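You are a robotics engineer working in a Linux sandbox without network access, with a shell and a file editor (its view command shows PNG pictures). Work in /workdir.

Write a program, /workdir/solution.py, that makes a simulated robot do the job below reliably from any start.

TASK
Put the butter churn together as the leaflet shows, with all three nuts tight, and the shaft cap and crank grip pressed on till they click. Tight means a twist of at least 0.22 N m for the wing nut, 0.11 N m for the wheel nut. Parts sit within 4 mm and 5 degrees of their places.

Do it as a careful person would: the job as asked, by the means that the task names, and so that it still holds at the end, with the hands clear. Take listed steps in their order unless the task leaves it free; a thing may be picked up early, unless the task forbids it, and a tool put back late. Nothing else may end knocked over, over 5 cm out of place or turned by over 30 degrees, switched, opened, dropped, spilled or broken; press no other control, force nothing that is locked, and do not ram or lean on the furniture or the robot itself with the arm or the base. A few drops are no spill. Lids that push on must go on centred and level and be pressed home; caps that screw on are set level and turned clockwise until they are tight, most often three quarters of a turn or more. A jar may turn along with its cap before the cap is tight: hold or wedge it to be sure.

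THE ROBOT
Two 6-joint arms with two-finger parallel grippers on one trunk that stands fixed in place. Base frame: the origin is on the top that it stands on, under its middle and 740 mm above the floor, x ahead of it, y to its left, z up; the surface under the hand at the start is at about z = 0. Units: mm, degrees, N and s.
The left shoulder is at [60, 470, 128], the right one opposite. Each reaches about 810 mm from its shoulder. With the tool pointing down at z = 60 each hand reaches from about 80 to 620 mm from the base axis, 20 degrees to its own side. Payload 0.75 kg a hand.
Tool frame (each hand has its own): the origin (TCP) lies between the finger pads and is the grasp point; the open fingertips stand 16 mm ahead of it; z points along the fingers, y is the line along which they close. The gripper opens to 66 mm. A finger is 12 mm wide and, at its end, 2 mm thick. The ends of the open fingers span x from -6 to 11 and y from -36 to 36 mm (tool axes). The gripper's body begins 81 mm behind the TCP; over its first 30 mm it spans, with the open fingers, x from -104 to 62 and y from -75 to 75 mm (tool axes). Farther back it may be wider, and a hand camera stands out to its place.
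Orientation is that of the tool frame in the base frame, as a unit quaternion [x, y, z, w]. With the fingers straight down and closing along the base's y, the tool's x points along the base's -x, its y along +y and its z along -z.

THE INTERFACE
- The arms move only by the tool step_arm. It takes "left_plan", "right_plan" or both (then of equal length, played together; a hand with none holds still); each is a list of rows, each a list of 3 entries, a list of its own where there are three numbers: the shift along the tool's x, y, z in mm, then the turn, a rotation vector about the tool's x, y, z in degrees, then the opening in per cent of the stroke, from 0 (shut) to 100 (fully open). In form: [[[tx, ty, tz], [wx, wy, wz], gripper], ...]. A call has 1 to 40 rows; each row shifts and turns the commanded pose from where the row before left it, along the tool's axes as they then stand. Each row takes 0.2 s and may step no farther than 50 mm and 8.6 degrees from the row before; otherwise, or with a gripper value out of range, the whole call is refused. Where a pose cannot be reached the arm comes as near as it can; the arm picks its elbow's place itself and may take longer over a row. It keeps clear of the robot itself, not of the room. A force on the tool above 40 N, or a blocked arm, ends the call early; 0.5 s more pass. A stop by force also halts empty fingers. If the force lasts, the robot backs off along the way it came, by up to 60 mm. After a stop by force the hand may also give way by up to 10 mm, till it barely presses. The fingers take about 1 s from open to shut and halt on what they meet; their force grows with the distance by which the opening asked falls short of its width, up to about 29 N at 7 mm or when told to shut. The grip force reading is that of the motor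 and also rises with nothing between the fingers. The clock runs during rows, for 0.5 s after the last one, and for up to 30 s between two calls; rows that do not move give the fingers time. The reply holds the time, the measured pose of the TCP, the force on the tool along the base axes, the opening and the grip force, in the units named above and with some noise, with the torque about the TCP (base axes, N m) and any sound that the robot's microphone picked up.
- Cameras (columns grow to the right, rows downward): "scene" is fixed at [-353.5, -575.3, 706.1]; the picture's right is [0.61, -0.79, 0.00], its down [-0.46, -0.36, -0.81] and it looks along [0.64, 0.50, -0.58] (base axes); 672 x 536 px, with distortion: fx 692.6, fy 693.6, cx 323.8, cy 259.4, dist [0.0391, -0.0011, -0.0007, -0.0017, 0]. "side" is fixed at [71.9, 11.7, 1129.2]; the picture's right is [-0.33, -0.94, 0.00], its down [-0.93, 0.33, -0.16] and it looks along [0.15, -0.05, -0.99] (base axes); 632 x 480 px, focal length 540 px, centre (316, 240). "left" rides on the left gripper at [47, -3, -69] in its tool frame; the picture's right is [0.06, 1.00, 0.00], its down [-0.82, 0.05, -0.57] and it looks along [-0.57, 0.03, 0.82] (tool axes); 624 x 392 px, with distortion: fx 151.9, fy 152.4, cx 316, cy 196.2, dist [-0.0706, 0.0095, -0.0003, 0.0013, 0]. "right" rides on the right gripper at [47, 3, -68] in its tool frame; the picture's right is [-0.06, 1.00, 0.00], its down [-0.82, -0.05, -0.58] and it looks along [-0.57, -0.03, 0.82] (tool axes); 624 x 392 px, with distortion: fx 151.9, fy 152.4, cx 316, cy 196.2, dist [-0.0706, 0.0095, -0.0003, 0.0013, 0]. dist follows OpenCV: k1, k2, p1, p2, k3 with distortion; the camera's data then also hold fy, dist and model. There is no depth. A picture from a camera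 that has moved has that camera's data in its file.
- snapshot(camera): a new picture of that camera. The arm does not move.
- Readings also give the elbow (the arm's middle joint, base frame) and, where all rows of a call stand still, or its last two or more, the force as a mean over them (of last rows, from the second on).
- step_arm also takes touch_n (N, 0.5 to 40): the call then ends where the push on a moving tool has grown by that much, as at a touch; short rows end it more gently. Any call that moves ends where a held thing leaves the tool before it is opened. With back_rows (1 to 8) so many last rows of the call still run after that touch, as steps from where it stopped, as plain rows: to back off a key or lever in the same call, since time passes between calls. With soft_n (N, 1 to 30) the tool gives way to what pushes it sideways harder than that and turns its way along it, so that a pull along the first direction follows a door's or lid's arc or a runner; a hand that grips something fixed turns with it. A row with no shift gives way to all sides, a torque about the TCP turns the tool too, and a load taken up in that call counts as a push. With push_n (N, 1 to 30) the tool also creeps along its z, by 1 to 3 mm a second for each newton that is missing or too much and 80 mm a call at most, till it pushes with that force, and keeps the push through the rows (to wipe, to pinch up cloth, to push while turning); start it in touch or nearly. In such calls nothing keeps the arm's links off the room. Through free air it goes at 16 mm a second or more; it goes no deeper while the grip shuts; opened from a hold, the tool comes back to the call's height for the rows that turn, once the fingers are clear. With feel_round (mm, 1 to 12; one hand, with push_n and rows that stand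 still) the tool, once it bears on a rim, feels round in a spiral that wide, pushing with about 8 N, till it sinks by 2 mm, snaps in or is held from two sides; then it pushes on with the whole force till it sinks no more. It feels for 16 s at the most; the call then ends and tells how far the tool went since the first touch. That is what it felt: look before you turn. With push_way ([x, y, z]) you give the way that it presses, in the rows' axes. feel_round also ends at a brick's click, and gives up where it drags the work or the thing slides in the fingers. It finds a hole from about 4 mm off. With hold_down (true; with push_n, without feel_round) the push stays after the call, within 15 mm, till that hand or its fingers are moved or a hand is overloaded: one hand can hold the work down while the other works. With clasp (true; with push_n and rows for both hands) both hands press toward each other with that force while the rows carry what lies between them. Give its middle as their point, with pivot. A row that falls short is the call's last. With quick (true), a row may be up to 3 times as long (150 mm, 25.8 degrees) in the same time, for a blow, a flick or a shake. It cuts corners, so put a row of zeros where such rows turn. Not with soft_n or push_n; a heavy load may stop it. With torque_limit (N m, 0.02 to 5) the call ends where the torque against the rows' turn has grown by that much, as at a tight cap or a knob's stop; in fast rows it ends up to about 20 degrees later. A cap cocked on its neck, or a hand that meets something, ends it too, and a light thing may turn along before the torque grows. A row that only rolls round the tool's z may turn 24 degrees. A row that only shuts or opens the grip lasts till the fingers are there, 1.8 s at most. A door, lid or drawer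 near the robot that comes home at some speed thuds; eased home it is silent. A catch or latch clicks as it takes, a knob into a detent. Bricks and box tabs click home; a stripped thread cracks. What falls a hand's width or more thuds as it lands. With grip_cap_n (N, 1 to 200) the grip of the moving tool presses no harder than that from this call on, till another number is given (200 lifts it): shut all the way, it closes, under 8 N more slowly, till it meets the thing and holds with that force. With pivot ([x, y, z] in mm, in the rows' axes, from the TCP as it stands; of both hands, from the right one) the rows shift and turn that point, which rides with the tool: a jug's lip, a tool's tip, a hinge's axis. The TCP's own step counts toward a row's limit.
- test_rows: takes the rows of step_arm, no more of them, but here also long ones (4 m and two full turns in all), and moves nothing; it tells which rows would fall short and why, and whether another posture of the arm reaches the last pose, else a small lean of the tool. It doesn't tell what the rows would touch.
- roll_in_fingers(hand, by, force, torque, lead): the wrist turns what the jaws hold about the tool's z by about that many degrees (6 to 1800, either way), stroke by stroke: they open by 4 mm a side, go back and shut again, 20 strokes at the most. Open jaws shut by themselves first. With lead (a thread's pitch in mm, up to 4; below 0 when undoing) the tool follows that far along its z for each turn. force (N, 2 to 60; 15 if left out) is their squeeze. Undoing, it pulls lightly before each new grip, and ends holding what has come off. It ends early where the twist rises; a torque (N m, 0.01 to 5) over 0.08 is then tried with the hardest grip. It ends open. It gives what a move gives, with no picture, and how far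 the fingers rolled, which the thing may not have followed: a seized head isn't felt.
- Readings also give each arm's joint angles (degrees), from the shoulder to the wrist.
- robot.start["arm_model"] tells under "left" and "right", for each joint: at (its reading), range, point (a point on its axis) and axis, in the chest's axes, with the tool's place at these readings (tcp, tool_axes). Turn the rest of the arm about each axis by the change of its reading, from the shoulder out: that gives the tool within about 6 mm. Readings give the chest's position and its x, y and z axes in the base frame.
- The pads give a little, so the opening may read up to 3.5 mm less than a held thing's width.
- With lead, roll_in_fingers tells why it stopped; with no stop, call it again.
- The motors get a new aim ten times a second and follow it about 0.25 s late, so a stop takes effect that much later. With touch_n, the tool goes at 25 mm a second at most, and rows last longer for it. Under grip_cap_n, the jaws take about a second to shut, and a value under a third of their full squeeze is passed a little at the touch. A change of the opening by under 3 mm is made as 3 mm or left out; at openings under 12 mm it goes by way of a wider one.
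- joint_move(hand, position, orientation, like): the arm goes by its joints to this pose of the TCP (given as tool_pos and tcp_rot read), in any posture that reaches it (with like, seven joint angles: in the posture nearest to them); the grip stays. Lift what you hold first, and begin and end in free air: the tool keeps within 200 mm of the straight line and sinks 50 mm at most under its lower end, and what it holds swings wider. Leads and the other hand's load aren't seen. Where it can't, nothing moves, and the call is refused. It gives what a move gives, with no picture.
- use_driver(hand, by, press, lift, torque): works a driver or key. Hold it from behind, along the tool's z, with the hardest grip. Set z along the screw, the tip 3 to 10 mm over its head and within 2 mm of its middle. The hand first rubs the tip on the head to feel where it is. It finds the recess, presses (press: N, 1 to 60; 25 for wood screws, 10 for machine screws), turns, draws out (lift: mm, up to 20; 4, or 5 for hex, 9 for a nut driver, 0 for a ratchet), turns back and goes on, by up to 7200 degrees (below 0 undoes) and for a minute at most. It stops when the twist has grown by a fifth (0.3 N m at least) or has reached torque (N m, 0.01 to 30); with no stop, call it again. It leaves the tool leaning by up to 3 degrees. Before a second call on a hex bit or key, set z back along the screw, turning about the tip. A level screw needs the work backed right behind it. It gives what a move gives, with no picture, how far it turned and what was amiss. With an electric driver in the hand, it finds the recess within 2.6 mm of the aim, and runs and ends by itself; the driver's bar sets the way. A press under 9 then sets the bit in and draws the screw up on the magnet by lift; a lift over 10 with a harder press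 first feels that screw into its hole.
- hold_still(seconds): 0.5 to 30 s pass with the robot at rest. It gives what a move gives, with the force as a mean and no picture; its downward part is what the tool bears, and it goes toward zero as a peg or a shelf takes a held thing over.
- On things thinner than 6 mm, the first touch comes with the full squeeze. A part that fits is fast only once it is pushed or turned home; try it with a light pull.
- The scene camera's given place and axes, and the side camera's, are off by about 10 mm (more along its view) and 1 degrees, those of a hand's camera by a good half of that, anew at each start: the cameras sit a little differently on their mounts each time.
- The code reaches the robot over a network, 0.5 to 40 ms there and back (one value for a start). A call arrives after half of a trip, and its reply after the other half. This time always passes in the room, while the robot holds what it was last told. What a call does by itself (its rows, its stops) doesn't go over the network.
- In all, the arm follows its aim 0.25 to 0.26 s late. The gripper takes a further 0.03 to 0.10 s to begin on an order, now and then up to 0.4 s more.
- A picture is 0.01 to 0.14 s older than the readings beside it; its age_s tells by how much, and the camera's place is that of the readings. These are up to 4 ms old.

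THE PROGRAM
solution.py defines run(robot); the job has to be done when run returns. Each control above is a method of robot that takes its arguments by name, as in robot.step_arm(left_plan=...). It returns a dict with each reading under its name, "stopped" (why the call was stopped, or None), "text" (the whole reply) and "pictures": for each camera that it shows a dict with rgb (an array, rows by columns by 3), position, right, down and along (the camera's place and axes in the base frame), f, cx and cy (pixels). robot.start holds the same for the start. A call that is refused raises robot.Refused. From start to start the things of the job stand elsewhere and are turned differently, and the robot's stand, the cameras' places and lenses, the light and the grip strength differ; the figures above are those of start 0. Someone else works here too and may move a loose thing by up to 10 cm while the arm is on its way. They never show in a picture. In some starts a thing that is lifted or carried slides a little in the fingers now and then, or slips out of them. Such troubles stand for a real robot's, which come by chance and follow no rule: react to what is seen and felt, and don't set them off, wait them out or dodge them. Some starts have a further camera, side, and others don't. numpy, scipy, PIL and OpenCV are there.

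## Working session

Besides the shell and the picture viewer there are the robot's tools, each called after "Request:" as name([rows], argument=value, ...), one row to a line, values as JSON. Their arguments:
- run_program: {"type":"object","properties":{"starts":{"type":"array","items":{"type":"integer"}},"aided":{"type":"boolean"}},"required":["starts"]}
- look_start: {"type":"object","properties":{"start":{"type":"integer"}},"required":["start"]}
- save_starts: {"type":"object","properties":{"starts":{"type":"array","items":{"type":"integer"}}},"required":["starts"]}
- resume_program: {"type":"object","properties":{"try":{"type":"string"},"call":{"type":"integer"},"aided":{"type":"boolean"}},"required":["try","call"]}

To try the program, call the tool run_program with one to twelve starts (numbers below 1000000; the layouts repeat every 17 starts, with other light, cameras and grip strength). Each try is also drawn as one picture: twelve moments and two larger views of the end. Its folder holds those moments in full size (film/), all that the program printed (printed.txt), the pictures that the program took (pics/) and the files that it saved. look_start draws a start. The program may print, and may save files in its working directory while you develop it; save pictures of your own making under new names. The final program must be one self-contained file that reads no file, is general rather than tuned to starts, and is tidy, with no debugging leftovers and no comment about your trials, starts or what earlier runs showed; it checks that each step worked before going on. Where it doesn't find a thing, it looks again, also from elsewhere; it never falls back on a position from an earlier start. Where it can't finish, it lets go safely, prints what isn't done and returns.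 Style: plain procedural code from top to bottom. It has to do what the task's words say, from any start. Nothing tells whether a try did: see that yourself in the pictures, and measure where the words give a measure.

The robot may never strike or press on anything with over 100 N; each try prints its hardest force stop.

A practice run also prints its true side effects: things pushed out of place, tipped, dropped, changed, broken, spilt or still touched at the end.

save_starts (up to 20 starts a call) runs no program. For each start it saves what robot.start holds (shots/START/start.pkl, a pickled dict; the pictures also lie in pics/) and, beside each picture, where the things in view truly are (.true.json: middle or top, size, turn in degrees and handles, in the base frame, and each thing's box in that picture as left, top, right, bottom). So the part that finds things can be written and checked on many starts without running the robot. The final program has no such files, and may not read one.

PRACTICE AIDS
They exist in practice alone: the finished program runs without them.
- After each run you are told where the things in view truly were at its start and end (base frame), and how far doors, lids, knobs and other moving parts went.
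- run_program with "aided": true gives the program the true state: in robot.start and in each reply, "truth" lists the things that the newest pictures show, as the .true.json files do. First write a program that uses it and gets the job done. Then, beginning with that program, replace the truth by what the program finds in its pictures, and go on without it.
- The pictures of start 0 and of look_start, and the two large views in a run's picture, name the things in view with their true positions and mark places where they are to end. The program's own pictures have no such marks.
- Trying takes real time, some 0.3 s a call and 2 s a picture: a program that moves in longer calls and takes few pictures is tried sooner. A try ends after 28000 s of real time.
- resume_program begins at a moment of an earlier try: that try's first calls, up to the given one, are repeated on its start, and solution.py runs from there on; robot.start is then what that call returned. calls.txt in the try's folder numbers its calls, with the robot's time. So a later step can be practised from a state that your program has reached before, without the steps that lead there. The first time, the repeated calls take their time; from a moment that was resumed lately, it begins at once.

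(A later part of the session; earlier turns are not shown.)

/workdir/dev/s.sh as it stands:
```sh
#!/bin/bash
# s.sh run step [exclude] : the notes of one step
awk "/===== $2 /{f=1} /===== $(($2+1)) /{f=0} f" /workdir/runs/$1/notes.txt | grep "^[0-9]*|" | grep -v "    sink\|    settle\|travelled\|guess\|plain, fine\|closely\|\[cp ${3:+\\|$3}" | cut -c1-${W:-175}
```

Request:
run_program(starts=[70,71,73,74,75,76,77,78,79,80,81,85], aided=true)

```text
start 70: the program ran to its end; ended at 4415 s after 2139 calls; force stops 0; side effects: none; picture: runs/048_start70/film.png
truly, at the start (base frame, mm): churn base middle [225.0, -70.0, 74.0], turned -167.0 degrees; churn jar middle [-70.0, -180.0, 56.0], turned -62.0 degrees; churn shaft middle [120.0, 92.0, 83.0], turned -45.0 degrees; churn paddle middle [91.0, 231.0, 15.0], turned 51.0 degrees; churn paddle middle [-38.0, 279.0, 15.0], turned -92.0 degrees; seal ring middle [-180.0, 126.0, 7.0], turned 6.0 degrees; churn lid middle [438.0, -435.0, 28.0], turned 15.0 degrees; small pinion middle [36.0, -258.0, 8.0], turned 24.0 degrees; spacer bush middle [394.0, -252.0, 6.0], turned 136.0 degrees; crank wheel middle [631.0, -143.0, 14.0], turned -21.0 degrees; cork stopper middle [112.0, -263.0, 13.0], turned -159.0 degrees; wing nut middle [272.0, -287.0, 8.0], turned 47.0 degrees; wing nut middle [108.0, -193.0, 8.0], turned 141.0 degrees; shaft cap middle [285.0, -336.0, 8.0], turned 115.0 degrees; wheel nut middle [368.0, -131.0, 11.0], turned -123.0 degrees; crank grip middle [320.0, -213.0, 10.0], turned -151.0 degrees
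truly, at the end (base frame, mm): churn base middle [223.0, -72.0, 74.0], turned -167.0 degrees; churn jar middle [223.0, -71.0, 66.0], turned -110.0 degrees; churn shaft middle [223.0, -71.0, 96.0], turned -42.0 degrees; churn paddle middle [223.0, -71.0, 92.0], turned -43.0 degrees; churn paddle middle [224.0, -70.0, 62.0], turned 47.0 degrees; seal ring middle [222.0, -71.0, 118.0], turned 110.0 degrees; churn lid middle [224.0, -74.0, 152.0], turned -167.0 degrees; small pinion middle [223.0, -71.0, 159.0], turned 47.0 degrees; spacer bush middle [394.0, -252.0, 6.0], turned 136.0 degrees; crank wheel middle [631.0, -143.0, 14.0], turned -21.0 degrees; cork stopper middle [216.0, -38.0, 140.0], turned -129.0 degrees; wing nut middle [293.0, -56.0, 149.0], turned -62.0 degrees; wing nut middle [153.0, -88.0, 149.0], turned -131.0 degrees; shaft cap middle [285.0, -336.0, 8.0], turned 115.0 degrees; wheel nut middle [368.0, -131.0, 11.0], turned -123.0 degrees; crank grip middle [320.0, -213.0, 10.0], turned -151.0 degrees
Trying again: the lid does not sit in its place
Trying again: the lid does not sit in its place
Trying again: the lid has to be put on anew
Trying again: the lid has slid in the fingers
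Trying again: the fingers have not got hold of the wing nut
Trying again: the cap cannot be made out
Trying again: the cap cannot be made out
Trying again: the cap cannot be made out
Trying again: the cap cannot be made out
Trying again: the cap cannot be made out
Trying again: the cap cannot be made out
Trying again: the cap cannot be made out
Trying again: the cap cannot be made out
Trying again: the cap cannot be made out
Trying again: the cap is not where it was
Trying again: the cap cannot be made out
FAILED 13 the cap Trouble('the cap cannot be made out')

start 71: the program ran to its end; ended at 3501 s after 1889 calls; force stops 7, the hardest at 41 N; side effects: none; picture: runs/048_start71/film.png
truly, at the start (base frame, mm): churn base middle [345.0, 7.0, 74.0], turned 163.0 degrees; churn jar middle [234.0, 219.0, 56.0], turned 54.0 degrees; churn shaft middle [450.0, 180.0, 83.0], turned -90.0 degrees; churn paddle middle [385.0, 270.0, 15.0], turned -170.0 degrees; churn paddle middle [687.0, 359.0, 15.0], turned -118.0 degrees; seal ring middle [446.0, 505.0, 7.0], turned -11.0 degrees; churn lid middle [359.0, -189.0, 28.0], turned -87.0 degrees; small pinion middle [395.0, -498.0, 8.0], turned 93.0 degrees; spacer bush middle [609.0, -448.0, 6.0], turned 155.0 degrees; crank wheel middle [183.0, -215.0, 14.0], turned -62.0 degrees; cork stopper middle [314.0, -310.0, 13.0], turned 13.0 degrees; wing nut middle [292.0, -364.0, 8.0], turned 102.0 degrees; wing nut middle [638.0, -345.0, 8.0], turned 174.0 degrees; shaft cap middle [494.0, 277.0, 8.0], turned -179.0 degrees; wheel nut middle [448.0, -333.0, 11.0], turned 69.0 degrees; crank grip middle [145.0, -26.0, 10.0], turned -14.0 degrees
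truly, at the end (base frame, mm): churn base middle [278.0, 86.0, 74.0], turned 137.0 degrees; churn jar middle [278.0, 84.0, 66.0], turned 69.0 degrees; churn shaft middle [278.0, 85.0, 96.0], turned -106.0 degrees; churn paddle middle [278.0, 85.0, 92.0], turned 164.0 degrees; churn paddle middle [278.0, 85.0, 62.0], turned 75.0 degrees; seal ring middle [279.0, 84.0, 118.0], turned -86.0 degrees; churn lid middle [281.0, 88.0, 152.0], turned -43.0 degrees; small pinion middle [278.0, 85.0, 159.0], turned 67.0 degrees; spacer bush middle [313.0, 124.0, 145.0], turned -54.0 degrees; crank wheel middle [313.0, 124.0, 165.0], turned -56.0 degrees; cork stopper middle [257.0, 61.0, 140.0], turned 33.0 degrees; wing nut middle [331.0, 37.0, 149.0], turned 78.0 degrees; wing nut middle [226.0, 134.0, 149.0], turned -8.0 degrees; shaft cap middle [278.0, 85.0, 175.0], turned 149.0 degrees; wheel nut middle [313.0, 123.0, 183.0], turned 25.0 degrees; crank grip middle [329.0, 100.0, 188.0], turned -37.0 degrees
Trying again: the churn is not where it was
Trying again: the churn is not where it was
Trying again: the wheel has slipped out of the fingers
Trying again: the grip has not clicked
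Trying again: the grip has not clicked
Trying again: the grip has not clicked
Trying again: the grip has not clicked
Trying again: the grip has not clicked
Trying again: the grip has to be put on anew
Trying again: the grip has not clicked
DONE clock 3501 cpu 257 real 2423

start 73: the program ran to its end; ended at 2952 s after 1535 calls; force stops 0; side effects: none; picture: runs/048_start73/film.png
truly, at the start (base frame, mm): churn base middle [290.0, 0.0, 74.0], turned -81.0 degrees; churn jar middle [99.0, 176.0, 56.0], turned -91.0 degrees; churn shaft middle [350.0, 180.0, 83.0], turned -90.0 degrees; churn paddle middle [301.0, 447.0, 15.0], turned 84.0 degrees; churn paddle middle [543.0, 333.0, 15.0], turned -63.0 degrees; seal ring middle [329.0, 291.0, 7.0], turned 174.0 degrees; churn lid middle [35.0, -187.0, 28.0], turned -101.0 degrees; small pinion middle [312.0, -444.0, 8.0], turned 159.0 degrees; spacer bush middle [377.0, -438.0, 6.0], turned -175.0 degrees; crank wheel middle [308.0, -291.0, 14.0], turned 164.0 degrees; cork stopper middle [418.0, -37.0, 13.0], turned -137.0 degrees; wing nut middle [369.0, -204.0, 8.0], turned -95.0 degrees; wing nut middle [175.0, -162.0, 8.0], turned -156.0 degrees; shaft cap middle [115.0, -50.0, 8.0], turned 108.0 degrees; wheel nut middle [416.0, -173.0, 11.0], turned -54.0 degrees; crank grip middle [175.0, -74.0, 10.0], turned -76.0 degrees
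truly, at the end (base frame, mm): churn base middle [258.0, 82.0, 74.0], turned -72.0 degrees; churn jar middle [259.0, 82.0, 66.0], turned -77.0 degrees; churn shaft middle [259.0, 81.0, 96.0], turned -91.0 degrees; churn paddle middle [259.0, 81.0, 92.0], turned -2.0 degrees; churn paddle middle [259.0, 82.0, 62.0], turned 179.0 degrees; seal ring middle [259.0, 83.0, 118.0], turned 146.0 degrees; churn lid middle [262.0, 82.0, 152.0], turned -72.0 degrees; small pinion middle [259.0, 81.0, 159.0], turned -5.0 degrees; spacer bush middle [307.0, 97.0, 145.0], turned 96.0 degrees; crank wheel middle [307.0, 96.0, 165.0], turned 77.0 degrees; cork stopper middle [227.0, 71.0, 140.0], turned -152.0 degrees; wing nut middle [236.0, 150.0, 149.0], turned 16.0 degrees; wing nut middle [280.0, 13.0, 149.0], turned -93.0 degrees; shaft cap middle [259.0, 81.0, 175.0], turned 143.0 degrees; wheel nut middle [307.0, 97.0, 183.0], turned 162.0 degrees; crank grip middle [314.0, 125.0, 188.0], turned -46.0 degrees
Trying again: the fingers have not got hold of the wing nut
DONE clock 2952 cpu 149 real 1935

start 74: the program ran to its end; ended at 3222 s after 1844 calls; force stops 10, the hardest at 49 N; side effects: ch grip is still touched; picture: runs/048_start74/film.png
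truly, at the start (base frame, mm): churn base middle [280.0, 46.0, 74.0], turned -102.0 degrees; churn jar middle [217.0, 312.0, 56.0], turned -160.0 degrees; churn shaft middle [400.0, 230.0, 83.0], turned -90.0 degrees; churn paddle middle [524.0, 362.0, 15.0], turned 2.0 degrees; churn paddle middle [378.0, 546.0, 15.0], turned -142.0 degrees; seal ring middle [231.0, 497.0, 7.0], turned -160.0 degrees; churn lid middle [304.0, -165.0, 28.0], turned -90.0 degrees; small pinion middle [157.0, -138.0, 8.0], turned -92.0 degrees; spacer bush middle [421.0, -328.0, 6.0], turned -63.0 degrees; crank wheel middle [94.0, -300.0, 14.0], turned 32.0 degrees; cork stopper middle [143.0, 186.0, 13.0], turned 117.0 degrees; wing nut middle [97.0, 69.0, 8.0], turned -164.0 degrees; wing nut middle [340.0, -335.0, 8.0], turned 39.0 degrees; shaft cap middle [444.0, 123.0, 8.0], turned 149.0 degrees; wheel nut middle [547.0, -219.0, 11.0], turned 82.0 degrees; crank grip middle [425.0, -1.0, 10.0], turned -159.0 degrees
truly, at the end (base frame, mm): churn base middle [274.0, 66.0, 74.0], turned -95.0 degrees; churn jar middle [273.0, 66.0, 66.0], turned 153.0 degrees; churn shaft middle [272.0, 67.0, 96.0], turned -75.0 degrees; churn paddle middle [272.0, 66.0, 62.0], turned -77.0 degrees; churn paddle middle [272.0, 66.0, 92.0], turned -167.0 degrees; seal ring middle [272.0, 66.0, 118.0], turned 94.0 degrees; churn lid middle [276.0, 66.0, 152.0], turned -95.0 degrees; small pinion middle [273.0, 67.0, 159.0], turned 27.0 degrees; spacer bush middle [324.0, 62.0, 145.0], turned -8.0 degrees; crank wheel middle [324.0, 63.0, 164.0], turned -90.0 degrees; cork stopper middle [240.0, 69.0, 140.0], turned -154.0 degrees; wing nut middle [268.0, -5.0, 149.0], turned -137.0 degrees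; wing nut middle [280.0, 138.0, 149.0], turned 16.0 degrees; shaft cap middle [273.0, 67.0, 175.0], turned -174.0 degrees; wheel nut middle [324.0, 62.0, 183.0], turned 68.0 degrees; crank grip middle [324.0, 34.0, 219.0], turned -37.0 degrees
Trying again: the seal is not where it was
Trying again: the grip has not clicked
Trying again: the grip has not clicked
Trying again: the grip has not clicked
Trying again: the grip has not clicked
Trying again: the grip has not clicked
Trying again: the grip has to be put on anew
Trying again: the grip has not clicked
Trying again: the grip has not clicked
Trying again: the grip has not clicked
Trying again: the grip has not clicked
Trying again: the grip has not clicked
FAILED 17 the grip Trouble('the grip has to be put on anew')

start 75: the program ran to its end; ended at 2965 s after 1633 calls; force stops 1, the hardest at 40 N; side effects: none; picture: runs/048_start75/film.png
truly, at the start (base frame, mm): churn base middle [425.0, 88.0, 74.0], turned 85.0 degrees; churn jar middle [230.0, 272.0, 56.0], turned 76.0 degrees; churn shaft middle [450.0, 230.0, 83.0], turned -90.0 degrees; churn paddle middle [541.0, 270.0, 15.0], turned -12.0 degrees; churn paddle middle [484.0, 417.0, 15.0], turned 143.0 degrees; seal ring middle [312.0, 461.0, 7.0], turned -87.0 degrees; churn lid middle [353.0, -148.0, 28.0], turned -86.0 degrees; small pinion middle [241.0, -258.0, 8.0], turned -143.0 degrees; spacer bush middle [395.0, -311.0, 6.0], turned 108.0 degrees; crank wheel middle [288.0, -359.0, 14.0], turned -169.0 degrees; cork stopper middle [285.0, 22.0, 13.0], turned -16.0 degrees; wing nut middle [502.0, -81.0, 8.0], turned -168.0 degrees; wing nut middle [463.0, -203.0, 8.0], turned 175.0 degrees; shaft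 cap middle [306.0, 100.0, 8.0], turned -34.0 degrees; wheel nut middle [542.0, -311.0, 11.0], turned 43.0 degrees; crank grip middle [152.0, -25.0, 10.0], turned -67.0 degrees
truly, at the end (base frame, mm): churn base middle [337.0, 116.0, 74.0], turned 108.0 degrees; churn jar middle [337.0, 115.0, 66.0], turned 61.0 degrees; churn shaft middle [336.0, 115.0, 96.0], turned -112.0 degrees; churn paddle middle [337.0, 115.0, 62.0], turned -111.0 degrees; churn paddle middle [336.0, 115.0, 92.0], turned 68.0 degrees; seal ring middle [338.0, 115.0, 118.0], turned -134.0 degrees; churn lid middle [340.0, 116.0, 152.0], turned -72.0 degrees; small pinion middle [336.0, 116.0, 159.0], turned -12.0 degrees; spacer bush middle [385.0, 131.0, 145.0], turned -171.0 degrees; crank wheel middle [385.0, 131.0, 165.0], turned -48.0 degrees; cork stopper middle [305.0, 105.0, 140.0], turned 59.0 degrees; wing nut middle [359.0, 48.0, 149.0], turned 83.0 degrees; wing nut middle [314.0, 184.0, 149.0], turned -168.0 degrees; shaft cap middle [336.0, 116.0, 175.0], turned -20.0 degrees; wheel nut middle [385.0, 131.0, 183.0], turned 120.0 degrees; crank grip middle [404.0, 110.0, 188.0], turned -132.0 degrees
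Trying again: the wing nut has slid in the fingers
DONE clock 2965 cpu 167 real 2042

start 76: the program ran to its end; ended at 3198 s after 1750 calls; force stops 0; side effects: none; picture: runs/048_start76/film.png
truly, at the start (base frame, mm): churn base middle [320.0, -46.0, 74.0], turned -89.0 degrees; churn jar middle [303.0, 142.0, 56.0], turned -174.0 degrees; churn shaft middle [400.0, 130.0, 83.0], turned -90.0 degrees; churn paddle middle [289.0, 365.0, 15.0], turned 125.0 degrees; churn paddle middle [440.0, 322.0, 15.0], turned 149.0 degrees; seal ring middle [120.0, 146.0, 7.0], turned -3.0 degrees; churn lid middle [100.0, -265.0, 28.0], turned -176.0 degrees; small pinion middle [414.0, -403.0, 8.0], turned -137.0 degrees; spacer bush middle [458.0, -268.0, 6.0], turned -93.0 degrees; crank wheel middle [300.0, -217.0, 14.0], turned -113.0 degrees; cork stopper middle [393.0, -201.0, 13.0], turned -33.0 degrees; wing nut middle [91.0, -32.0, 8.0], turned -45.0 degrees; wing nut middle [443.0, 57.0, 8.0], turned -83.0 degrees; shaft cap middle [152.0, -35.0, 8.0], turned 137.0 degrees; wheel nut middle [407.0, -519.0, 11.0], turned 162.0 degrees; crank grip middle [191.0, -116.0, 10.0], turned 2.0 degrees
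truly, at the end (base frame, mm): churn base middle [272.0, 81.0, 74.0], turned -73.0 degrees; churn jar middle [273.0, 82.0, 66.0], turned -143.0 degrees; churn shaft middle [272.0, 82.0, 96.0], turned 0.0 degrees; churn paddle middle [272.0, 82.0, 92.0], turned 174.0 degrees; churn paddle middle [272.0, 82.0, 62.0], turned -96.0 degrees; seal ring middle [273.0, 82.0, 118.0], turned 8.0 degrees; churn lid middle [276.0, 82.0, 152.0], turned -73.0 degrees; small pinion middle [271.0, 81.0, 159.0], turned 90.0 degrees; crank wheel middle [322.0, 96.0, 165.0], turned 115.0 degrees; cork stopper middle [241.0, 71.0, 140.0], turned -69.0 degrees; wing nut middle [251.0, 150.0, 149.0], turned 7.0 degrees; wing nut middle [294.0, 12.0, 149.0], turned -78.0 degrees; shaft cap middle [272.0, 81.0, 175.0], turned 180.0 degrees; wheel nut middle [321.0, 97.0, 183.0], turned 72.0 degrees; crank grip middle [309.0, 122.0, 188.0], turned 26.0 degrees; poaching cup middle [340.0, 785.0, 24.0], turned -10.0 degrees
Trying again: the jar has slid in the fingers
Trying again: the paddle is not where it was
Trying again: the left arm does not reach there
Trying again: the wing nut has slid in the fingers
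Trying again: the fingers have not got hold of the wing nut
DONE clock 3198 cpu 209 real 2396

start 77: the program ran to its end; ended at 3077 s after 1700 calls; force stops 0; side effects: none; picture: runs/048_start77/film.png
truly, at the start (base frame, mm): churn base middle [330.0, 13.0, 74.0], turned -93.0 degrees; churn jar middle [329.0, 239.0, 56.0], turned -6.0 degrees; churn shaft middle [450.0, 180.0, 83.0], turned -90.0 degrees; churn paddle middle [545.0, 288.0, 15.0], turned -66.0 degrees; churn paddle middle [499.0, 448.0, 15.0], turned 19.0 degrees; seal ring middle [338.0, 422.0, 7.0], turned 133.0 degrees; churn lid middle [302.0, -211.0, 28.0], turned -90.0 degrees; small pinion middle [418.0, -346.0, 8.0], turned 45.0 degrees; spacer bush middle [430.0, -228.0, 6.0], turned 157.0 degrees; crank wheel middle [609.0, -457.0, 14.0], turned 40.0 degrees; cork stopper middle [221.0, 174.0, 13.0], turned 16.0 degrees; wing nut middle [448.0, -28.0, 8.0], turned 122.0 degrees; wing nut middle [511.0, -425.0, 8.0], turned 8.0 degrees; shaft cap middle [200.0, 292.0, 8.0], turned -69.0 degrees; wheel nut middle [593.0, -309.0, 11.0], turned -77.0 degrees; crank grip middle [130.0, -68.0, 10.0], turned 177.0 degrees
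truly, at the end (base frame, mm): churn base middle [296.0, 94.0, 74.0], turned -74.0 degrees; churn jar middle [295.0, 92.0, 66.0], turned -36.0 degrees; churn shaft middle [295.0, 93.0, 96.0], turned -93.0 degrees; churn paddle middle [295.0, 93.0, 62.0], turned -94.0 degrees; churn paddle middle [295.0, 92.0, 92.0], turned -4.0 degrees; seal ring middle [295.0, 91.0, 118.0], turned 88.0 degrees; churn lid middle [299.0, 94.0, 152.0], turned -74.0 degrees; small pinion middle [295.0, 92.0, 159.0], turned -179.0 degrees; spacer bush middle [345.0, 107.0, 145.0], turned -85.0 degrees; crank wheel middle [345.0, 107.0, 165.0], turned 94.0 degrees; cork stopper middle [264.0, 85.0, 140.0], turned 91.0 degrees; wing nut middle [316.0, 24.0, 149.0], turned 96.0 degrees; wing nut middle [276.0, 163.0, 149.0], turned -160.0 degrees; shaft cap middle [296.0, 93.0, 175.0], turned -66.0 degrees; wheel nut middle [345.0, 107.0, 183.0], turned -156.0 degrees; crank grip middle [343.0, 136.0, 188.0], turned 5.0 degrees
Trying again: the wing nut has slid in the fingers
DONE clock 3077 cpu 166 real 2046

start 78: the program ran to its end; ended at 1246 s after 666 calls; force stops 0; side effects: none; picture: runs/048_start78/film.png
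truly, at the start (base frame, mm): churn base middle [301.0, 55.0, 74.0], turned -90.0 degrees; churn jar middle [143.0, 214.0, 56.0], turned -127.0 degrees; churn shaft middle [400.0, 230.0, 83.0], turned -90.0 degrees; churn paddle middle [424.0, 323.0, 15.0], turned -173.0 degrees; churn paddle middle [542.0, 481.0, 15.0], turned -96.0 degrees; seal ring middle [238.0, 464.0, 7.0], turned -114.0 degrees; churn lid middle [181.0, -219.0, 28.0], turned 101.0 degrees; small pinion middle [517.0, -230.0, 8.0], turned 139.0 degrees; spacer bush middle [463.0, -183.0, 6.0], turned 35.0 degrees; crank wheel middle [324.0, -475.0, 14.0], turned -88.0 degrees; cork stopper middle [313.0, -153.0, 13.0], turned 122.0 degrees; wing nut middle [473.0, -93.0, 8.0], turned 156.0 degrees; wing nut middle [396.0, 113.0, 8.0], turned 100.0 degrees; shaft cap middle [465.0, 109.0, 8.0], turned -100.0 degrees; wheel nut middle [452.0, -231.0, 11.0], turned -71.0 degrees; crank grip middle [311.0, 269.0, 10.0], turned 43.0 degrees
truly, at the end (base frame, mm): churn base middle [289.0, 86.0, 74.0], turned -81.0 degrees; churn jar middle [289.0, 85.0, 66.0], turned -141.0 degrees; churn shaft middle [290.0, 85.0, 96.0], turned -121.0 degrees; churn paddle middle [290.0, 86.0, 92.0], turned 149.0 degrees; churn paddle middle [290.0, 86.0, 62.0], turned 149.0 degrees; seal ring middle [289.0, 85.0, 118.0], turned -130.0 degrees; churn lid middle [293.0, 86.0, 152.0], turned -81.0 degrees; small pinion middle [517.0, -230.0, 8.0], turned 139.0 degrees; spacer bush middle [463.0, -183.0, 6.0], turned 35.0 degrees; crank wheel middle [324.0, -475.0, 14.0], turned -88.0 degrees; cork stopper middle [313.0, -153.0, 13.0], turned 122.0 degrees; wing nut middle [473.0, -93.0, 8.0], turned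 156.0 degrees; wing nut middle [396.0, 113.0, 8.0], turned 100.0 degrees; shaft cap middle [465.0, 109.0, 8.0], turned -100.0 degrees; wheel nut middle [452.0, -231.0, 11.0], turned -71.0 degrees; crank grip middle [261.0, 344.0, 10.0], turned -163.0 degrees
Trying again: the wing nut cannot be taken
Trying again: the wing nut cannot be taken
Trying again: the wing nut cannot be taken
Trying again: the wing nut cannot be taken
Trying again: the wing nut cannot be taken
Trying again: the wing nut cannot be taken
Trying again: the wing nut cannot be taken
Trying again: the wing nut cannot be taken
Trying again: the wing nut cannot be taken
Trying again: the wing nut cannot be taken
Trying again: the wing nut cannot be taken
FAILED 8 the wing nut Trouble('the wing nut cannot be taken')

start 79: the program ran to its end; ended at 3249 s after 1753 calls; force stops 0; side effects: none; picture: runs/048_start79/film.png
truly, at the start (base frame, mm): churn base middle [410.0, 31.0, 74.0], turned -34.0 degrees; churn jar middle [177.0, 107.0, 56.0], turned -80.0 degrees; churn shaft middle [450.0, 180.0, 83.0], turned -90.0 degrees; churn paddle middle [489.0, 403.0, 15.0], turned -82.0 degrees; churn paddle middle [398.0, 275.0, 15.0], turned 169.0 degrees; seal ring middle [214.0, 397.0, 7.0], turned 111.0 degrees; churn lid middle [402.0, -261.0, 28.0], turned -77.0 degrees; small pinion middle [271.0, -158.0, 8.0], turned -90.0 degrees; spacer bush middle [539.0, -442.0, 6.0], turned 167.0 degrees; crank wheel middle [569.0, -306.0, 14.0], turned -41.0 degrees; cork stopper middle [317.0, 236.0, 13.0], turned -98.0 degrees; wing nut middle [129.0, -219.0, 8.0], turned -56.0 degrees; wing nut middle [663.0, -372.0, 8.0], turned 134.0 degrees; shaft cap middle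 [522.0, 266.0, 8.0], turned 173.0 degrees; wheel nut middle [502.0, -132.0, 11.0], turned 107.0 degrees; crank grip middle [172.0, -101.0, 10.0], turned -97.0 degrees
truly, at the end (base frame, mm): churn base middle [325.0, 126.0, 74.0], turned -46.0 degrees; churn jar middle [325.0, 125.0, 66.0], turned -65.0 degrees; churn shaft middle [325.0, 126.0, 96.0], turned -115.0 degrees; churn paddle middle [326.0, 125.0, 92.0], turned -114.0 degrees; churn paddle middle [325.0, 125.0, 62.0], turned 155.0 degrees; seal ring middle [325.0, 125.0, 118.0], turned 21.0 degrees; churn lid middle [328.0, 129.0, 152.0], turned -46.0 degrees; small pinion middle [326.0, 126.0, 159.0], turned -29.0 degrees; spacer bush middle [363.0, 161.0, 145.0], turned -148.0 degrees; crank wheel middle [363.0, 161.0, 165.0], turned 141.0 degrees; cork stopper middle [302.0, 103.0, 140.0], turned 175.0 degrees; wing nut middle [375.0, 75.0, 149.0], turned -146.0 degrees; wing nut middle [275.0, 178.0, 149.0], turned 17.0 degrees; shaft cap middle [326.0, 126.0, 175.0], turned 114.0 degrees; wheel nut middle [363.0, 162.0, 183.0], turned 179.0 degrees; crank grip middle [340.0, 179.0, 188.0], turned 72.0 degrees
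Trying again: the lid does not sit in its place
Trying again: the lid does not sit in its place
Trying again: the lid has to be put on anew
DONE clock 3249 cpu 190 real 2122

start 80: the program ran to its end; ended at 3367 s after 1933 calls; force stops 8, the hardest at 47 N; side effects: none; picture: runs/048_start80/film.png
truly, at the start (base frame, mm): churn base middle [438.0, 29.0, 74.0], turned 124.0 degrees; churn jar middle [203.0, 198.0, 56.0], turned -33.0 degrees; churn shaft middle [450.0, 180.0, 83.0], turned -90.0 degrees; churn paddle middle [549.0, 289.0, 15.0], turned -84.0 degrees; churn paddle middle [539.0, 394.0, 15.0], turned -175.0 degrees; seal ring middle [363.0, 471.0, 7.0], turned -87.0 degrees; churn lid middle [332.0, -246.0, 28.0], turned -87.0 degrees; small pinion middle [353.0, -373.0, 8.0], turned 145.0 degrees; spacer bush middle [435.0, -172.0, 6.0], turned -129.0 degrees; crank wheel middle [388.0, -519.0, 14.0], turned 152.0 degrees; cork stopper middle [215.0, -69.0, 13.0], turned -129.0 degrees; wing nut middle [575.0, -306.0, 8.0], turned -89.0 degrees; wing nut middle [196.0, -185.0, 8.0], turned -15.0 degrees; shaft cap middle [394.0, 210.0, 8.0], turned -44.0 degrees; wheel nut middle [152.0, -121.0, 11.0], turned -68.0 degrees; crank grip middle [335.0, 203.0, 10.0], turned 64.0 degrees
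truly, at the end (base frame, mm): churn base middle [330.0, 123.0, 74.0], turned 119.0 degrees; churn jar middle [330.0, 122.0, 66.0], turned -14.0 degrees; churn shaft middle [330.0, 122.0, 96.0], turned -101.0 degrees; churn paddle middle [330.0, 123.0, 62.0], turned 170.0 degrees; churn paddle middle [330.0, 122.0, 92.0], turned 169.0 degrees; seal ring middle [329.0, 122.0, 118.0], turned -131.0 degrees; churn lid middle [334.0, 124.0, 152.0], turned -61.0 degrees; small pinion middle [330.0, 123.0, 159.0], turned -97.0 degrees; spacer bush middle [375.0, 148.0, 145.0], turned -70.0 degrees; crank wheel middle [375.0, 148.0, 165.0], turned -49.0 degrees; cork stopper middle [301.0, 106.0, 140.0], turned -23.0 degrees; wing nut middle [365.0, 60.0, 149.0], turned 117.0 degrees; wing nut middle [295.0, 186.0, 149.0], turned 23.0 degrees; shaft cap middle [330.0, 123.0, 175.0], turned 108.0 degrees; wheel nut middle [375.0, 148.0, 183.0], turned 124.0 degrees; crank grip middle [394.0, 126.0, 188.0], turned 7.0 degrees
Trying again: the wing nut has slid in the fingers
Trying again: the grip has not clicked
Trying again: the grip has not clicked
Trying again: the grip has not clicked
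Trying again: the grip has not clicked
Trying again: the grip has not clicked
Trying again: the grip has to be put on anew
Trying again: the grip has not clicked
Trying again: the grip has not clicked
DONE clock 3367 cpu 154 real 2236

start 81: the program ran to its end; ended at 3578 s after 1964 calls; force stops 1, the hardest at 40 N; side effects: none; picture: runs/048_start81/film.png
truly, at the start (base frame, mm): churn base middle [262.0, 86.0, 74.0], turned -108.0 degrees; churn jar middle [123.0, 294.0, 56.0], turned 60.0 degrees; churn shaft middle [350.0, 230.0, 83.0], turned -90.0 degrees; churn paddle middle [455.0, 370.0, 15.0], turned 50.0 degrees; churn paddle middle [441.0, 535.0, 15.0], turned 35.0 degrees; seal ring middle [255.0, 452.0, 7.0], turned 18.0 degrees; churn lid middle [155.0, -157.0, 28.0], turned 84.0 degrees; small pinion middle [281.0, -101.0, 8.0], turned 41.0 degrees; spacer bush middle [260.0, -192.0, 6.0], turned -12.0 degrees; crank wheel middle [303.0, -359.0, 14.0], turned -14.0 degrees; cork stopper middle [385.0, -231.0, 13.0], turned 122.0 degrees; wing nut middle [352.0, -149.0, 8.0], turned -160.0 degrees; wing nut middle [455.0, -319.0, 8.0], turned -13.0 degrees; shaft cap middle [221.0, 306.0, 8.0], turned -172.0 degrees; wheel nut middle [457.0, -225.0, 11.0], turned 88.0 degrees; crank grip middle [322.0, 305.0, 10.0], turned -149.0 degrees
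truly, at the end (base frame, mm): churn base middle [262.0, 88.0, 74.0], turned -108.0 degrees; churn jar middle [261.0, 87.0, 66.0], turned 74.0 degrees; churn shaft middle [261.0, 87.0, 96.0], turned -83.0 degrees; churn paddle middle [260.0, 88.0, 62.0], turned -83.0 degrees; churn paddle middle [260.0, 88.0, 92.0], turned 7.0 degrees; seal ring middle [261.0, 87.0, 118.0], turned -30.0 degrees; churn lid middle [264.0, 86.0, 152.0], turned -108.0 degrees; small pinion middle [261.0, 88.0, 159.0], turned 109.0 degrees; crank wheel middle [310.0, 71.0, 165.0], turned -110.0 degrees; cork stopper middle [229.0, 97.0, 140.0], turned 108.0 degrees; wing nut middle [239.0, 19.0, 149.0], turned 77.0 degrees; wing nut middle [284.0, 156.0, 149.0], turned 55.0 degrees; shaft cap middle [261.0, 88.0, 175.0], turned 176.0 degrees; wheel nut middle [309.0, 71.0, 183.0], turned 53.0 degrees; crank grip middle [300.0, 44.0, 188.0], turned -82.0 degrees
Trying again: the lid does not sit in its place
Trying again: the lid does not sit in its place
Trying again: the lid has to be put on anew
Trying again: the wheel nut does not catch its thread
Trying again: the wheel nut does not catch its thread
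Trying again: the wheel nut does not catch its thread
DONE clock 3578 cpu 149 real 2444

start 85: the program ran to its end; ended at 3063 s after 1720 calls; force stops 0; side effects: none; picture: runs/048_start85/film.png
truly, at the start (base frame, mm): churn base middle [366.0, 4.0, 74.0], turned -93.0 degrees; churn jar middle [367.0, 247.0, 56.0], turned -88.0 degrees; churn shaft middle [450.0, 180.0, 83.0], turned -90.0 degrees; churn paddle middle [484.0, 286.0, 15.0], turned -94.0 degrees; churn paddle middle [241.0, 400.0, 15.0], turned 36.0 degrees; seal ring middle [211.0, 155.0, 7.0], turned 3.0 degrees; churn lid middle [405.0, -249.0, 28.0], turned -103.0 degrees; small pinion middle [361.0, -447.0, 8.0], turned 126.0 degrees; spacer bush middle [532.0, -290.0, 6.0], turned 29.0 degrees; crank wheel middle [112.0, -107.0, 14.0], turned -29.0 degrees; cork stopper middle [478.0, 54.0, 13.0], turned -3.0 degrees; wing nut middle [475.0, 111.0, 8.0], turned 164.0 degrees; wing nut middle [178.0, -346.0, 8.0], turned 129.0 degrees; shaft cap middle [256.0, -29.0, 8.0], turned -74.0 degrees; wheel nut middle [349.0, -382.0, 11.0], turned 96.0 degrees; crank grip middle [409.0, 146.0, 10.0], turned -95.0 degrees
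truly, at the end (base frame, mm): churn base middle [310.0, 113.0, 74.0], turned -67.0 degrees; churn jar middle [310.0, 112.0, 66.0], turned -83.0 degrees; churn shaft middle [310.0, 112.0, 96.0], turned -103.0 degrees; churn paddle middle [310.0, 112.0, 92.0], turned -103.0 degrees; churn paddle middle [310.0, 112.0, 62.0], turned -13.0 degrees; seal ring middle [310.0, 111.0, 118.0], turned 20.0 degrees; churn lid middle [313.0, 114.0, 152.0], turned -67.0 degrees; small pinion middle [310.0, 112.0, 159.0], turned 77.0 degrees; spacer bush middle [357.0, 133.0, 145.0], turned 136.0 degrees; crank wheel middle [357.0, 134.0, 165.0], turned -42.0 degrees; cork stopper middle [280.0, 100.0, 140.0], turned 58.0 degrees; wing nut middle [338.0, 47.0, 149.0], turned 99.0 degrees; wing nut middle [282.0, 179.0, 149.0], turned -155.0 degrees; shaft cap middle [310.0, 112.0, 175.0], turned -73.0 degrees; wheel nut middle [357.0, 133.0, 183.0], turned -6.0 degrees; crank grip middle [398.0, 176.0, 9.0], turned 127.0 degrees
Trying again: the lid does not sit in its place
Trying again: the fingers have not got hold of the wing nut
Trying again: the grip cannot be taken
Trying again: the grip cannot be taken
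Trying again: the grip cannot be taken
Trying again: the grip cannot be taken
Trying again: the grip cannot be taken
Trying again: the grip cannot be taken
Trying again: the grip cannot be taken
Trying again: the grip cannot be taken
Trying again: the grip cannot be taken
Trying again: the grip cannot be taken
Trying again: the grip cannot be taken
FAILED 17 the grip Trouble('the grip cannot be taken')
```

```bash
cd /workdir; for s in 74 71 80; do echo "#### $s"; W=200 dev/s.sh 048_start$s 17 "near, far\|in place\|hold \|hover\|pin \|^[0-9|]* press" | head -60; done
```

```text
#### 74
1359|269 ===== 17 the grip clock 2458 cpu 118
1363|271 examine grip 2 [360.32 360.76   7.5 ] [-0.15  0.99  0.07] 98.36 0.84 <at(363,379) z-4.0 y-16.0 t86>
1363|271 shift grip left -30 0 [360.32 360.76   7.5 ] -> [360. 360.   0.] [0. 0. 1.]
1376|273 at grasp [-0.01 -0.51 -0.57] 0.84
1377|273 shut 19.4 20.6
1391|276 set down [-0.53 -1.82 -0.03] [ 2.3  0.3 15.3]
1395|277 rests [359.55 358.92   0.  ] 0.96 <at(366,354) z0.0 y15.0 t0>
1399|279 examine grip 2 [360.04 360.35   0.  ] [0. 0. 1.] -160.0 0.91 <at(366,354) z0.0 y15.0 t0>
1408|281 at grasp [ 0.53 -1.44 -0.03] 0.84
1409|281 shut 19.4 20.6
1419|284 gauge [ 0.42 -0.79  0.  ] miss [ 0.06  0.24 -0.38] <rel(27,60) z187.0 y-50.0 t1>
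1422|284 entered [ 0.35 -1.12 -5.91] [ 6.7 -8.8  3.4]
1427|284 down [ 0.18 -2.38 -0.1 ] [-0.1  0.9 -0.8]
1448|284 STOPPED left stopped in row 3 (left hand): the force on the tool passed its limit at 44 N (the readings are from after the stop); the commanded pose is now the measured one [325.48  40.65 229
1457|287 churn lid 3 [-0.16 -0.31  0.  ] 0.27 0.57
1457|287 seated? grip home [ 0.04 -0.18  0.97] 0.79 high [ 0.03 -0.17  1.68] 0.81 tilt 0.6 <rel(28,58) z165.0 y-48.0 t0>
1457|287 TROUBLE the grip has not clicked
1463|290 churn lid 3 [0.12 0.43 0.  ] -0.12 0.52
1480|290 STOPPED left stopped in row 3 (left hand): the force on the tool passed its limit at 45 N (the readings are from after the stop); the commanded pose is now the measured one [320.42  42.27 227
1489|293 churn lid 3 [-0.1  -0.22  0.  ] 0.12 0.51
1489|293 seated? grip home [-0.06  0.61  1.25] 0.80 high [-0.24  0.71  1.98] 0.81 tilt 0.3 <rel(28,56) z165.0 y-45.0 t0>
1489|293 TROUBLE the grip has not clicked
1495|296 churn lid 3 [-0.08 -0.13  0.  ] -0.03 0.49
1511|296 STOPPED left stopped in row 2 (left hand): the force on the tool passed its limit at 40 N (the readings are from after the stop); the commanded pose is now the measured one [321.73  43.06 228
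1520|299 churn lid 3 [0.06 0.22 0.  ] -0.28 0.53
1520|299 seated? grip home [-0.01  0.15  1.2 ] 0.75 high [-0.18  0.29  1.92] 0.75 tilt 0.3 <rel(28,56) z165.0 y-49.0 t0>
1520|299 TROUBLE the grip has not clicked
1526|302 churn lid 3 [ 0.01 -0.24  0.  ] 0.1 0.57
1542|302 STOPPED left stopped in row 3 (left hand): the force on the tool passed its limit at 40 N (the readings are from after the stop); the commanded pose is now the measured one [321.14  41.95 228
1551|305 churn lid 3 [-0.19  0.34  0.  ] -0.01 0.53
1551|305 seated? grip home [ 0.03 -0.34  0.71] 0.70 high [-0.26 -0.23  1.82] 0.72 tilt 0.5 <rel(28,55) z165.0 y-48.0 t0>
1551|305 TROUBLE the grip has not clicked
1557|308 churn lid 3 [0.   0.06 0.  ] 0.01 0.53
1573|308 STOPPED left stopped in row 2 (left hand): the force on the tool passed its limit at 41 N (the readings are from after the stop); the commanded pose is now the measured one [320.43  41.75 228
1582|311 churn lid 3 [-0.27  0.03  0.  ] 0.11 0.52
1582|311 seated? grip home [ 0.02 -0.2   1.28] 0.71 high [-0.15 -0.06  2.12] 0.72 tilt 0.2 <rel(28,55) z165.0 y-49.0 t0>
1582|311 TROUBLE the grip has not clicked
1588|314 churn lid 3 [ 0.33 -0.35  0.  ] -0.13 0.56
1592|316 examine grip 2 [324.86  38.16 164.  ] [0. 0. 1.] -0.02 0.52 <rel(28,55) z165.0 y-49.0 t0>
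1604|318 at grasp [ 0.01 -0.68  1.3 ] 0.74
1605|318 shut 19.4 20.6
1608|320 TROUBLE the grip has to be put on anew
1610|321 put back grip [ 260. -120.    0.]
1615|322 set down [ 0.27  0.12 -1.32] [-1.2  5.6  3.8]
1619|323 rests [ 260.21 -118.41    0.  ] 0.88 <at(259,-122) z0.0 y-28.0 t0>
1626|326 churn lid 3 [-0.12 -0.27  0.  ] 0.07 0.54
1626|326 wheel -85.71 0.43 <rel(-0,50) z151.0 y-86.0 t0>
1631|328 examine grip 2 [ 259.57 -118.2     0.  ] [0. 0. 1.] 20.0 0.90 <at(259,-122) z0.0 y-28.0 t0>
1645|330 at grasp [-0.78 -0.9   0.43] 0.90
1646|330 shut 19.4 20.6
1654|333 gauge [0.96 0.42 0.  ] miss [-0.43  0.25  0.64] <rel(28,54) z186.0 y-34.0 t0>
1657|333 entered [-0.5   0.14 -5.97] [ 4.  -7.2  3. ]
1662|333 down [ 0.09 -1.62 -0.23] [0.7 0.7 0.4]
1679|333 STOPPED left stopped in row 3 (left hand): the force on the tool passed its limit at 40 N (the readings are from after the stop); the commanded pose is now the measured one [320.64  40.52 229
1688|336 churn lid 3 [-0.14  0.6   0.  ] 0.0 0.53
1688|336 seated? grip home [-0.02  0.25  1.27] 0.84 high [-0.23  0.45  1.85] 0.84 tilt 0.2 <rel(28,54) z165.0 y-34.0 t0>
1688|336 TROUBLE the grip has not clicked
1694|339 churn lid 3 [0.29 0.57 0.  ] -0.19 0.55
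1712|339 STOPPED left stopped in row 2 (left hand): the force on the tool passed its limit at 49 N (the readings are from after the stop); the commanded pose is now the measured one [321.24  43.25 228
1721|342 churn lid 3 [-0.14 -0.24  0.  ] 0.26 0.54
#### 71
1507|317 ===== 17 the grip clock 2844 cpu 231
1512|319 examine grip 2 [115.9  -58.83   7.5 ] [0.03 1.   0.07] 88.3 0.62 <at(116,-34) z-6.0 y-170.0 t85>
1512|319 shift grip right -30 0 [115.9  -58.83   7.5 ] -> [160. -80.   0.] [0. 0. 1.]
1529|321 at grasp [ 0.14 -1.07 -0.51] 0.83
1530|321 shut 19.2 20.6
1542|324 set down [ 0.21 -0.98  0.07] [ 0.6 -1.5 11.4]
1546|325 rests [158.61 -79.73   0.  ] 0.92 <at(157,-78) z0.0 y-24.0 t0>
1550|327 examine grip 2 [157.8  -78.42   0.  ] [0. 0. 1.] 180.0 0.88 <at(157,-78) z0.0 y-24.0 t0>
1565|329 at grasp [-0.17 -1.61 -0.64] 0.71
1566|329 shut 19.2 20.6
1575|332 gauge [0.54 1.69 0.  ] miss [-0.34  0.31  1.46] <rel(4,-79) z185.0 y-53.0 t1>
1578|332 entered [-0.06  1.25 -5.84] [ 6.2 -6.6  3. ]
1582|332 down [-0.42  1.65 -2.73] [ 6.2 -6.7  3.1]
1603|332 STOPPED left stopped in row 2 (left hand): the force on the tool passed its limit at 40 N (the readings are from after the stop); the commanded pose is now the measured one [326.   145.98 223
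1613|335 churn lid 3 [-0.25  1.28  0.  ] -0.17 0.53
1613|335 seated? grip home [-0.55 -0.94 -1.76] 0.70 high [-0.63 -0.86  1.1 ] 0.54 tilt 0.3 <rel(4,-78) z161.0 y-53.0 t0>
1613|335 TROUBLE the grip has not clicked
1619|338 churn lid 3 [ 0.24 -0.16  0.  ] 0.19 0.53
1637|338 STOPPED left stopped in row 3 (left hand): the force on the tool passed its limit at 40 N (the readings are from after the stop); the commanded pose is now the measured one [332.42 147.9  222
1646|341 churn lid 3 [-0.01 -0.44  0.  ] -0.07 0.53
1646|341 seated? grip home [-0.18 -0.32 -0.59] 0.57 high [0.04 0.02 2.42] 0.47 tilt 0.2 <rel(6,-78) z161.0 y-52.0 t0>
1646|341 TROUBLE the grip has not clicked
1652|344 churn lid 3 [ 0.22 -0.06  0.  ] 0.34 0.53
1668|344 STOPPED left stopped in row 3 (left hand): the force on the tool passed its limit at 41 N (the readings are from after the stop); the commanded pose is now the measured one [334.24 147.8  222
1678|347 churn lid 3 [-0.37  0.69  0.  ] -0.41 0.49
1678|347 seated? grip home [-0.63 -1.27 -1.77] 0.72 high [-0.56 -1.22  3.17] 0.46 tilt 0.4 <rel(6,-77) z161.0 y-51.0 t0>
1678|347 TROUBLE the grip has not clicked
1685|350 churn lid 3 [-0.73 -0.42  0.  ] 0.27 0.53
1705|350 STOPPED left stopped in row 3 (left hand): the force on the tool passed its limit at 41 N (the readings are from after the stop); the commanded pose is now the measured one [327.69 155.57 222
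1715|353 churn lid 3 [ 1.   -0.23  0.  ] 0.21 0.53
1715|353 seated? grip home [-0.97 -1.97 -1.44] 0.60 high [-0.87 -0.15  0.91] 0.42 tilt 0.2 <rel(6,-77) z161.0 y-51.0 t0>
1715|353 TROUBLE the grip has not clicked
1721|356 churn lid 3 [-0.18  0.26  0.  ] -0.38 0.51
1741|356 STOPPED left stopped in row 2 (left hand): the force on the tool passed its limit at 40 N (the readings are from after the stop); the commanded pose is now the measured one [331.11 146.3  222
1750|359 churn lid 3 [ 0.2  -0.34  0.  ] 0.35 0.53
1750|359 seated? grip home [-0.6  -1.23 -1.  ] 0.66 high [-0.52 -1.01 -0.29] 0.62 tilt 0.7 <rel(6,-77) z161.0 y-50.0 t0>
1750|359 TROUBLE the grip has not clicked
1756|362 churn lid 3 [-0.1  -0.16  0.  ] -0.21 0.53
1760|364 examine grip 2 [327.44 147.8  164.  ] [0. 0. 1.] 0.15 0.61 <rel(6,-77) z161.0 y-50.0 t0>
1771|366 at grasp [-0.62 -0.71  0.42] 0.61
1772|366 shut 19.2 20.6
1775|368 TROUBLE the grip has to be put on anew
1777|369 put back grip [380. 240.   0.]
1783|370 set down [ 1.37 -3.    2.88] [-0.8  0.6 16.4]
1787|371 rests [379.79 239.09   0.  ] 0.77 <at(377,240) z0.0 y9.0 t0>
1794|374 churn lid 3 [-0.09  0.36  0.  ] -0.03 0.51
1794|374 wheel -51.0 0.32 <rel(-0,-51) z151.0 y-51.0 t0>
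1798|376 examine grip 2 [379.48 238.44   0.  ] [0. 0. 1.] 60.0 0.80 <at(377,240) z0.0 y9.0 t0>
1807|378 at grasp [ 0.15 -2.03  0.18] 0.61
1808|378 shut 19.2 20.6
1816|381 gauge [-0.19  0.33  0.  ] miss [ 0.33  0.13 -0.1 ] <rel(-29,-46) z184.0 y-36.0 t2>
1819|381 entered [-0.11  0.17 -7.19] [ 6.1 -6.3  4.4]
1824|381 down [ 0.17 -0.12 -0.71] [-2.5  3.1 -1.6]
1845|381 STOPPED left stopped in row 2 (left hand): the force on the tool passed its limit at 40 N (the readings are from after the stop); the commanded pose is now the measured one [331.01  95.27 226
1854|384 churn lid 3 [0.01 0.18 0.  ] -0.2 0.53
1854|384 seated? grip home [-0.48  0.65  0.51] 0.62 high [-0.78  0.67  1.22] 0.63 tilt 0.1 <rel(-28,-46) z165.0 y-37.0 t0>
1854|384 TROUBLE the grip has not clicked
1861|387 churn lid 3 [-0.37 -0.52  0.  ] -0.07 0.47
1878|387 HEARD heard: snap
1878|387 STOPPED left stopped in row 3 (left hand): the force on the tool passed its limit at 40 N (the readings are from after the stop); the commanded pose is now the measured one [331.4  100.84 226
#### 80
1562|324 ===== 17 the grip clock 2786 cpu 136
1566|326 examine grip 2 [420.   339.58   0.  ] [0. 0. 1.] -120.0 0.92 <at(426,335) z0.0 y54.0 t0>
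1576|328 at grasp [ 0.37 -1.04  0.68] 0.77
1577|328 shut 19.2 20.6
1590|331 gauge [1.31 0.66 0.  ] miss [ 0.32  1.16 -0.41] <rel(-29,-56) z187.0 y38.0 t0>
1593|331 entered [ 0.95  1.09 -6.5 ] [ 8.1 -8.1  3.3]
1598|331 down [1.08 0.82 0.11] [ 1.4 -1.   1.6]
1621|331 STOPPED left stopped in row 2 (left hand): the force on the tool passed its limit at 42 N (the readings are from after the stop); the commanded pose is now the measured one [390.96 127.19 227
1630|334 churn lid 3 [0.26 1.19 0.  ] -0.38 0.70
1630|334 seated? grip home [ 0.06 -0.06  0.56] 0.81 high [-0.25 -0.08  1.36] 0.83 tilt 0.4 <rel(-28,-57) z165.0 y40.0 t0>
1630|334 TROUBLE the grip has not clicked
1636|337 churn lid 3 [-0.   -0.61  0.  ] 0.3 0.68
1651|337 STOPPED left stopped in row 3 (left hand): the force on the tool passed its limit at 40 N (the readings are from after the stop); the commanded pose is now the measured one [391.75 127.08 227
1660|340 churn lid 3 [-0.3  -0.59  0.  ] 0.07 0.66
1660|340 seated? grip home [-0.38  0.42  0.99] 0.84 high [-0.55  0.61  1.75] 0.85 tilt 0.1 <rel(-29,-57) z165.0 y41.0 t0>
1660|340 TROUBLE the grip has not clicked
1666|343 churn lid 3 [0.38 0.65 0.  ] -0.2 0.71
1685|343 STOPPED left stopped in row 2 (left hand): the force on the tool passed its limit at 46 N (the readings are from after the stop); the commanded pose is now the measured one [389.98 126.8  227
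1694|346 churn lid 3 [-0.42 -0.48  0.  ] 0.21 0.63
1694|346 seated? grip home [-0.36  0.39  1.02] 0.80 high [-0.69  0.46  1.83] 0.81 tilt 0.1 <rel(-29,-57) z165.0 y41.0 t0>
1694|346 TROUBLE the grip has not clicked
1700|349 churn lid 3 [0.63 0.35 0.  ] -0.39 0.76
1716|349 STOPPED left stopped in row 3 (left hand): the force on the tool passed its limit at 40 N (the readings are from after the stop); the commanded pose is now the measured one [390.26 126.39 227
1725|352 churn lid 3 [-0.71 -0.52  0.  ] 0.31 0.65
1725|352 seated? grip home [-0.4   0.44  1.2 ] 0.83 high [-0.48  0.65  1.66] 0.83 tilt 0.3 <rel(-28,-57) z165.0 y40.0 t0>
1725|352 TROUBLE the grip has not clicked
1731|355 churn lid 3 [0.04 0.5  0.  ] 0.11 0.64
1750|355 STOPPED left stopped in row 3 (left hand): the force on the tool passed its limit at 47 N (the readings are from after the stop); the commanded pose is now the measured one [388.99 126.   227
1759|358 churn lid 3 [0.42 0.04 0.  ] -0.29 0.74
1759|358 seated? grip home [ 0.1  -0.11  0.34] 0.82 high [-0.    0.06  0.61] 0.83 tilt 0.2 <rel(-28,-57) z165.0 y39.0 t0>
1759|358 TROUBLE the grip has not clicked
1765|361 churn lid 3 [-0.28  0.09  0.  ] 0.16 0.70
1769|363 examine grip 2 [388.63 129.85 164.  ] [0. 0. 1.] -0.13 0.77 <rel(-28,-57) z165.0 y39.0 t0>
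1781|365 at grasp [-0.45 -0.56 -0.51] 0.72
1782|365 shut 19.1 20.6
1785|367 TROUBLE the grip has to be put on anew
1787|368 put back grip [420. 280.   0.]
1792|369 set down [-0.01 -0.76 -0.89] [0.3 0.4 1.9]
1796|370 rests [419.22 279.8    0.  ] 0.79 <at(425,276) z0.0 y38.0 t0>
1803|373 churn lid 3 [0.18 0.16 0.  ] -0.27 0.73
1803|373 wheel -49.55 0.52 <rel(0,-51) z151.0 y-50.0 t0>
1807|375 examine grip 2 [419.28 280.08   0.  ] [0. 0. 1.] 0.0 0.90 <at(425,276) z0.0 y38.0 t0>
1818|377 at grasp [-0.29 -0.58 -0.16] 0.70
1819|377 shut 19.2 20.6
1829|380 gauge [0.71 0.86 0.  ] miss [ 0.16 -0.12  0.27] <rel(-30,-56) z185.0 y9.0 t0>
1832|380 entered [ 0.95  0.56 -6.24] [ 8.  -7.7  2.9]
1836|380 down [0.77 0.56 0.6 ] [ 0.5  1.  -1.1]
1857|380 STOPPED left stopped in row 3 (left hand): the force on the tool passed its limit at 42 N (the readings are from after the stop); the commanded pose is now the measured one [390.07 126.59 227
1866|383 churn lid 3 [0.17 0.33 0.  ] 0.02 0.68
1866|383 seated? grip home [-0.1   0.11  0.7 ] 0.80 high [-0.41  0.25  2.06] 0.80 tilt 0.2 <rel(-28,-57) z165.0 y7.0 t0>
1866|383 TROUBLE the grip has not clicked
1872|386 churn lid 3 [-0.07 -0.4   0.  ] 0.28 0.71
1889|386 STOPPED left stopped in row 3 (left hand): the force on the tool passed its limit at 40 N (the readings are from after the stop); the commanded pose is now the measured one [390.85 127.29 228
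1898|389 churn lid 3 [-0.48 -0.64  0.  ] 0.12 0.66
1898|389 seated? grip home [ 0.01 -0.01  0.77] 0.79 high [ 0.25 -0.18  6.86] 0.74 tilt 0.6 <rel(-28,-57) z165.0 y8.0 t0>
1898|389 TROUBLE the grip has not clicked
1904|392 churn lid 3 [0.53 0.69 0.  ] -0.19 0.69
1922|392 HEARD heard: snap
1922|392 STOPPED left stopped in row 3 (left hand): the force on the tool passed its limit at 40 N (the readings are from after the stop); the commanded pose is now the measured one [390.86 125.79 227
1931|395 churn lid 3 [-0.09 -0.29  0.  ] 0.28 0.65
```

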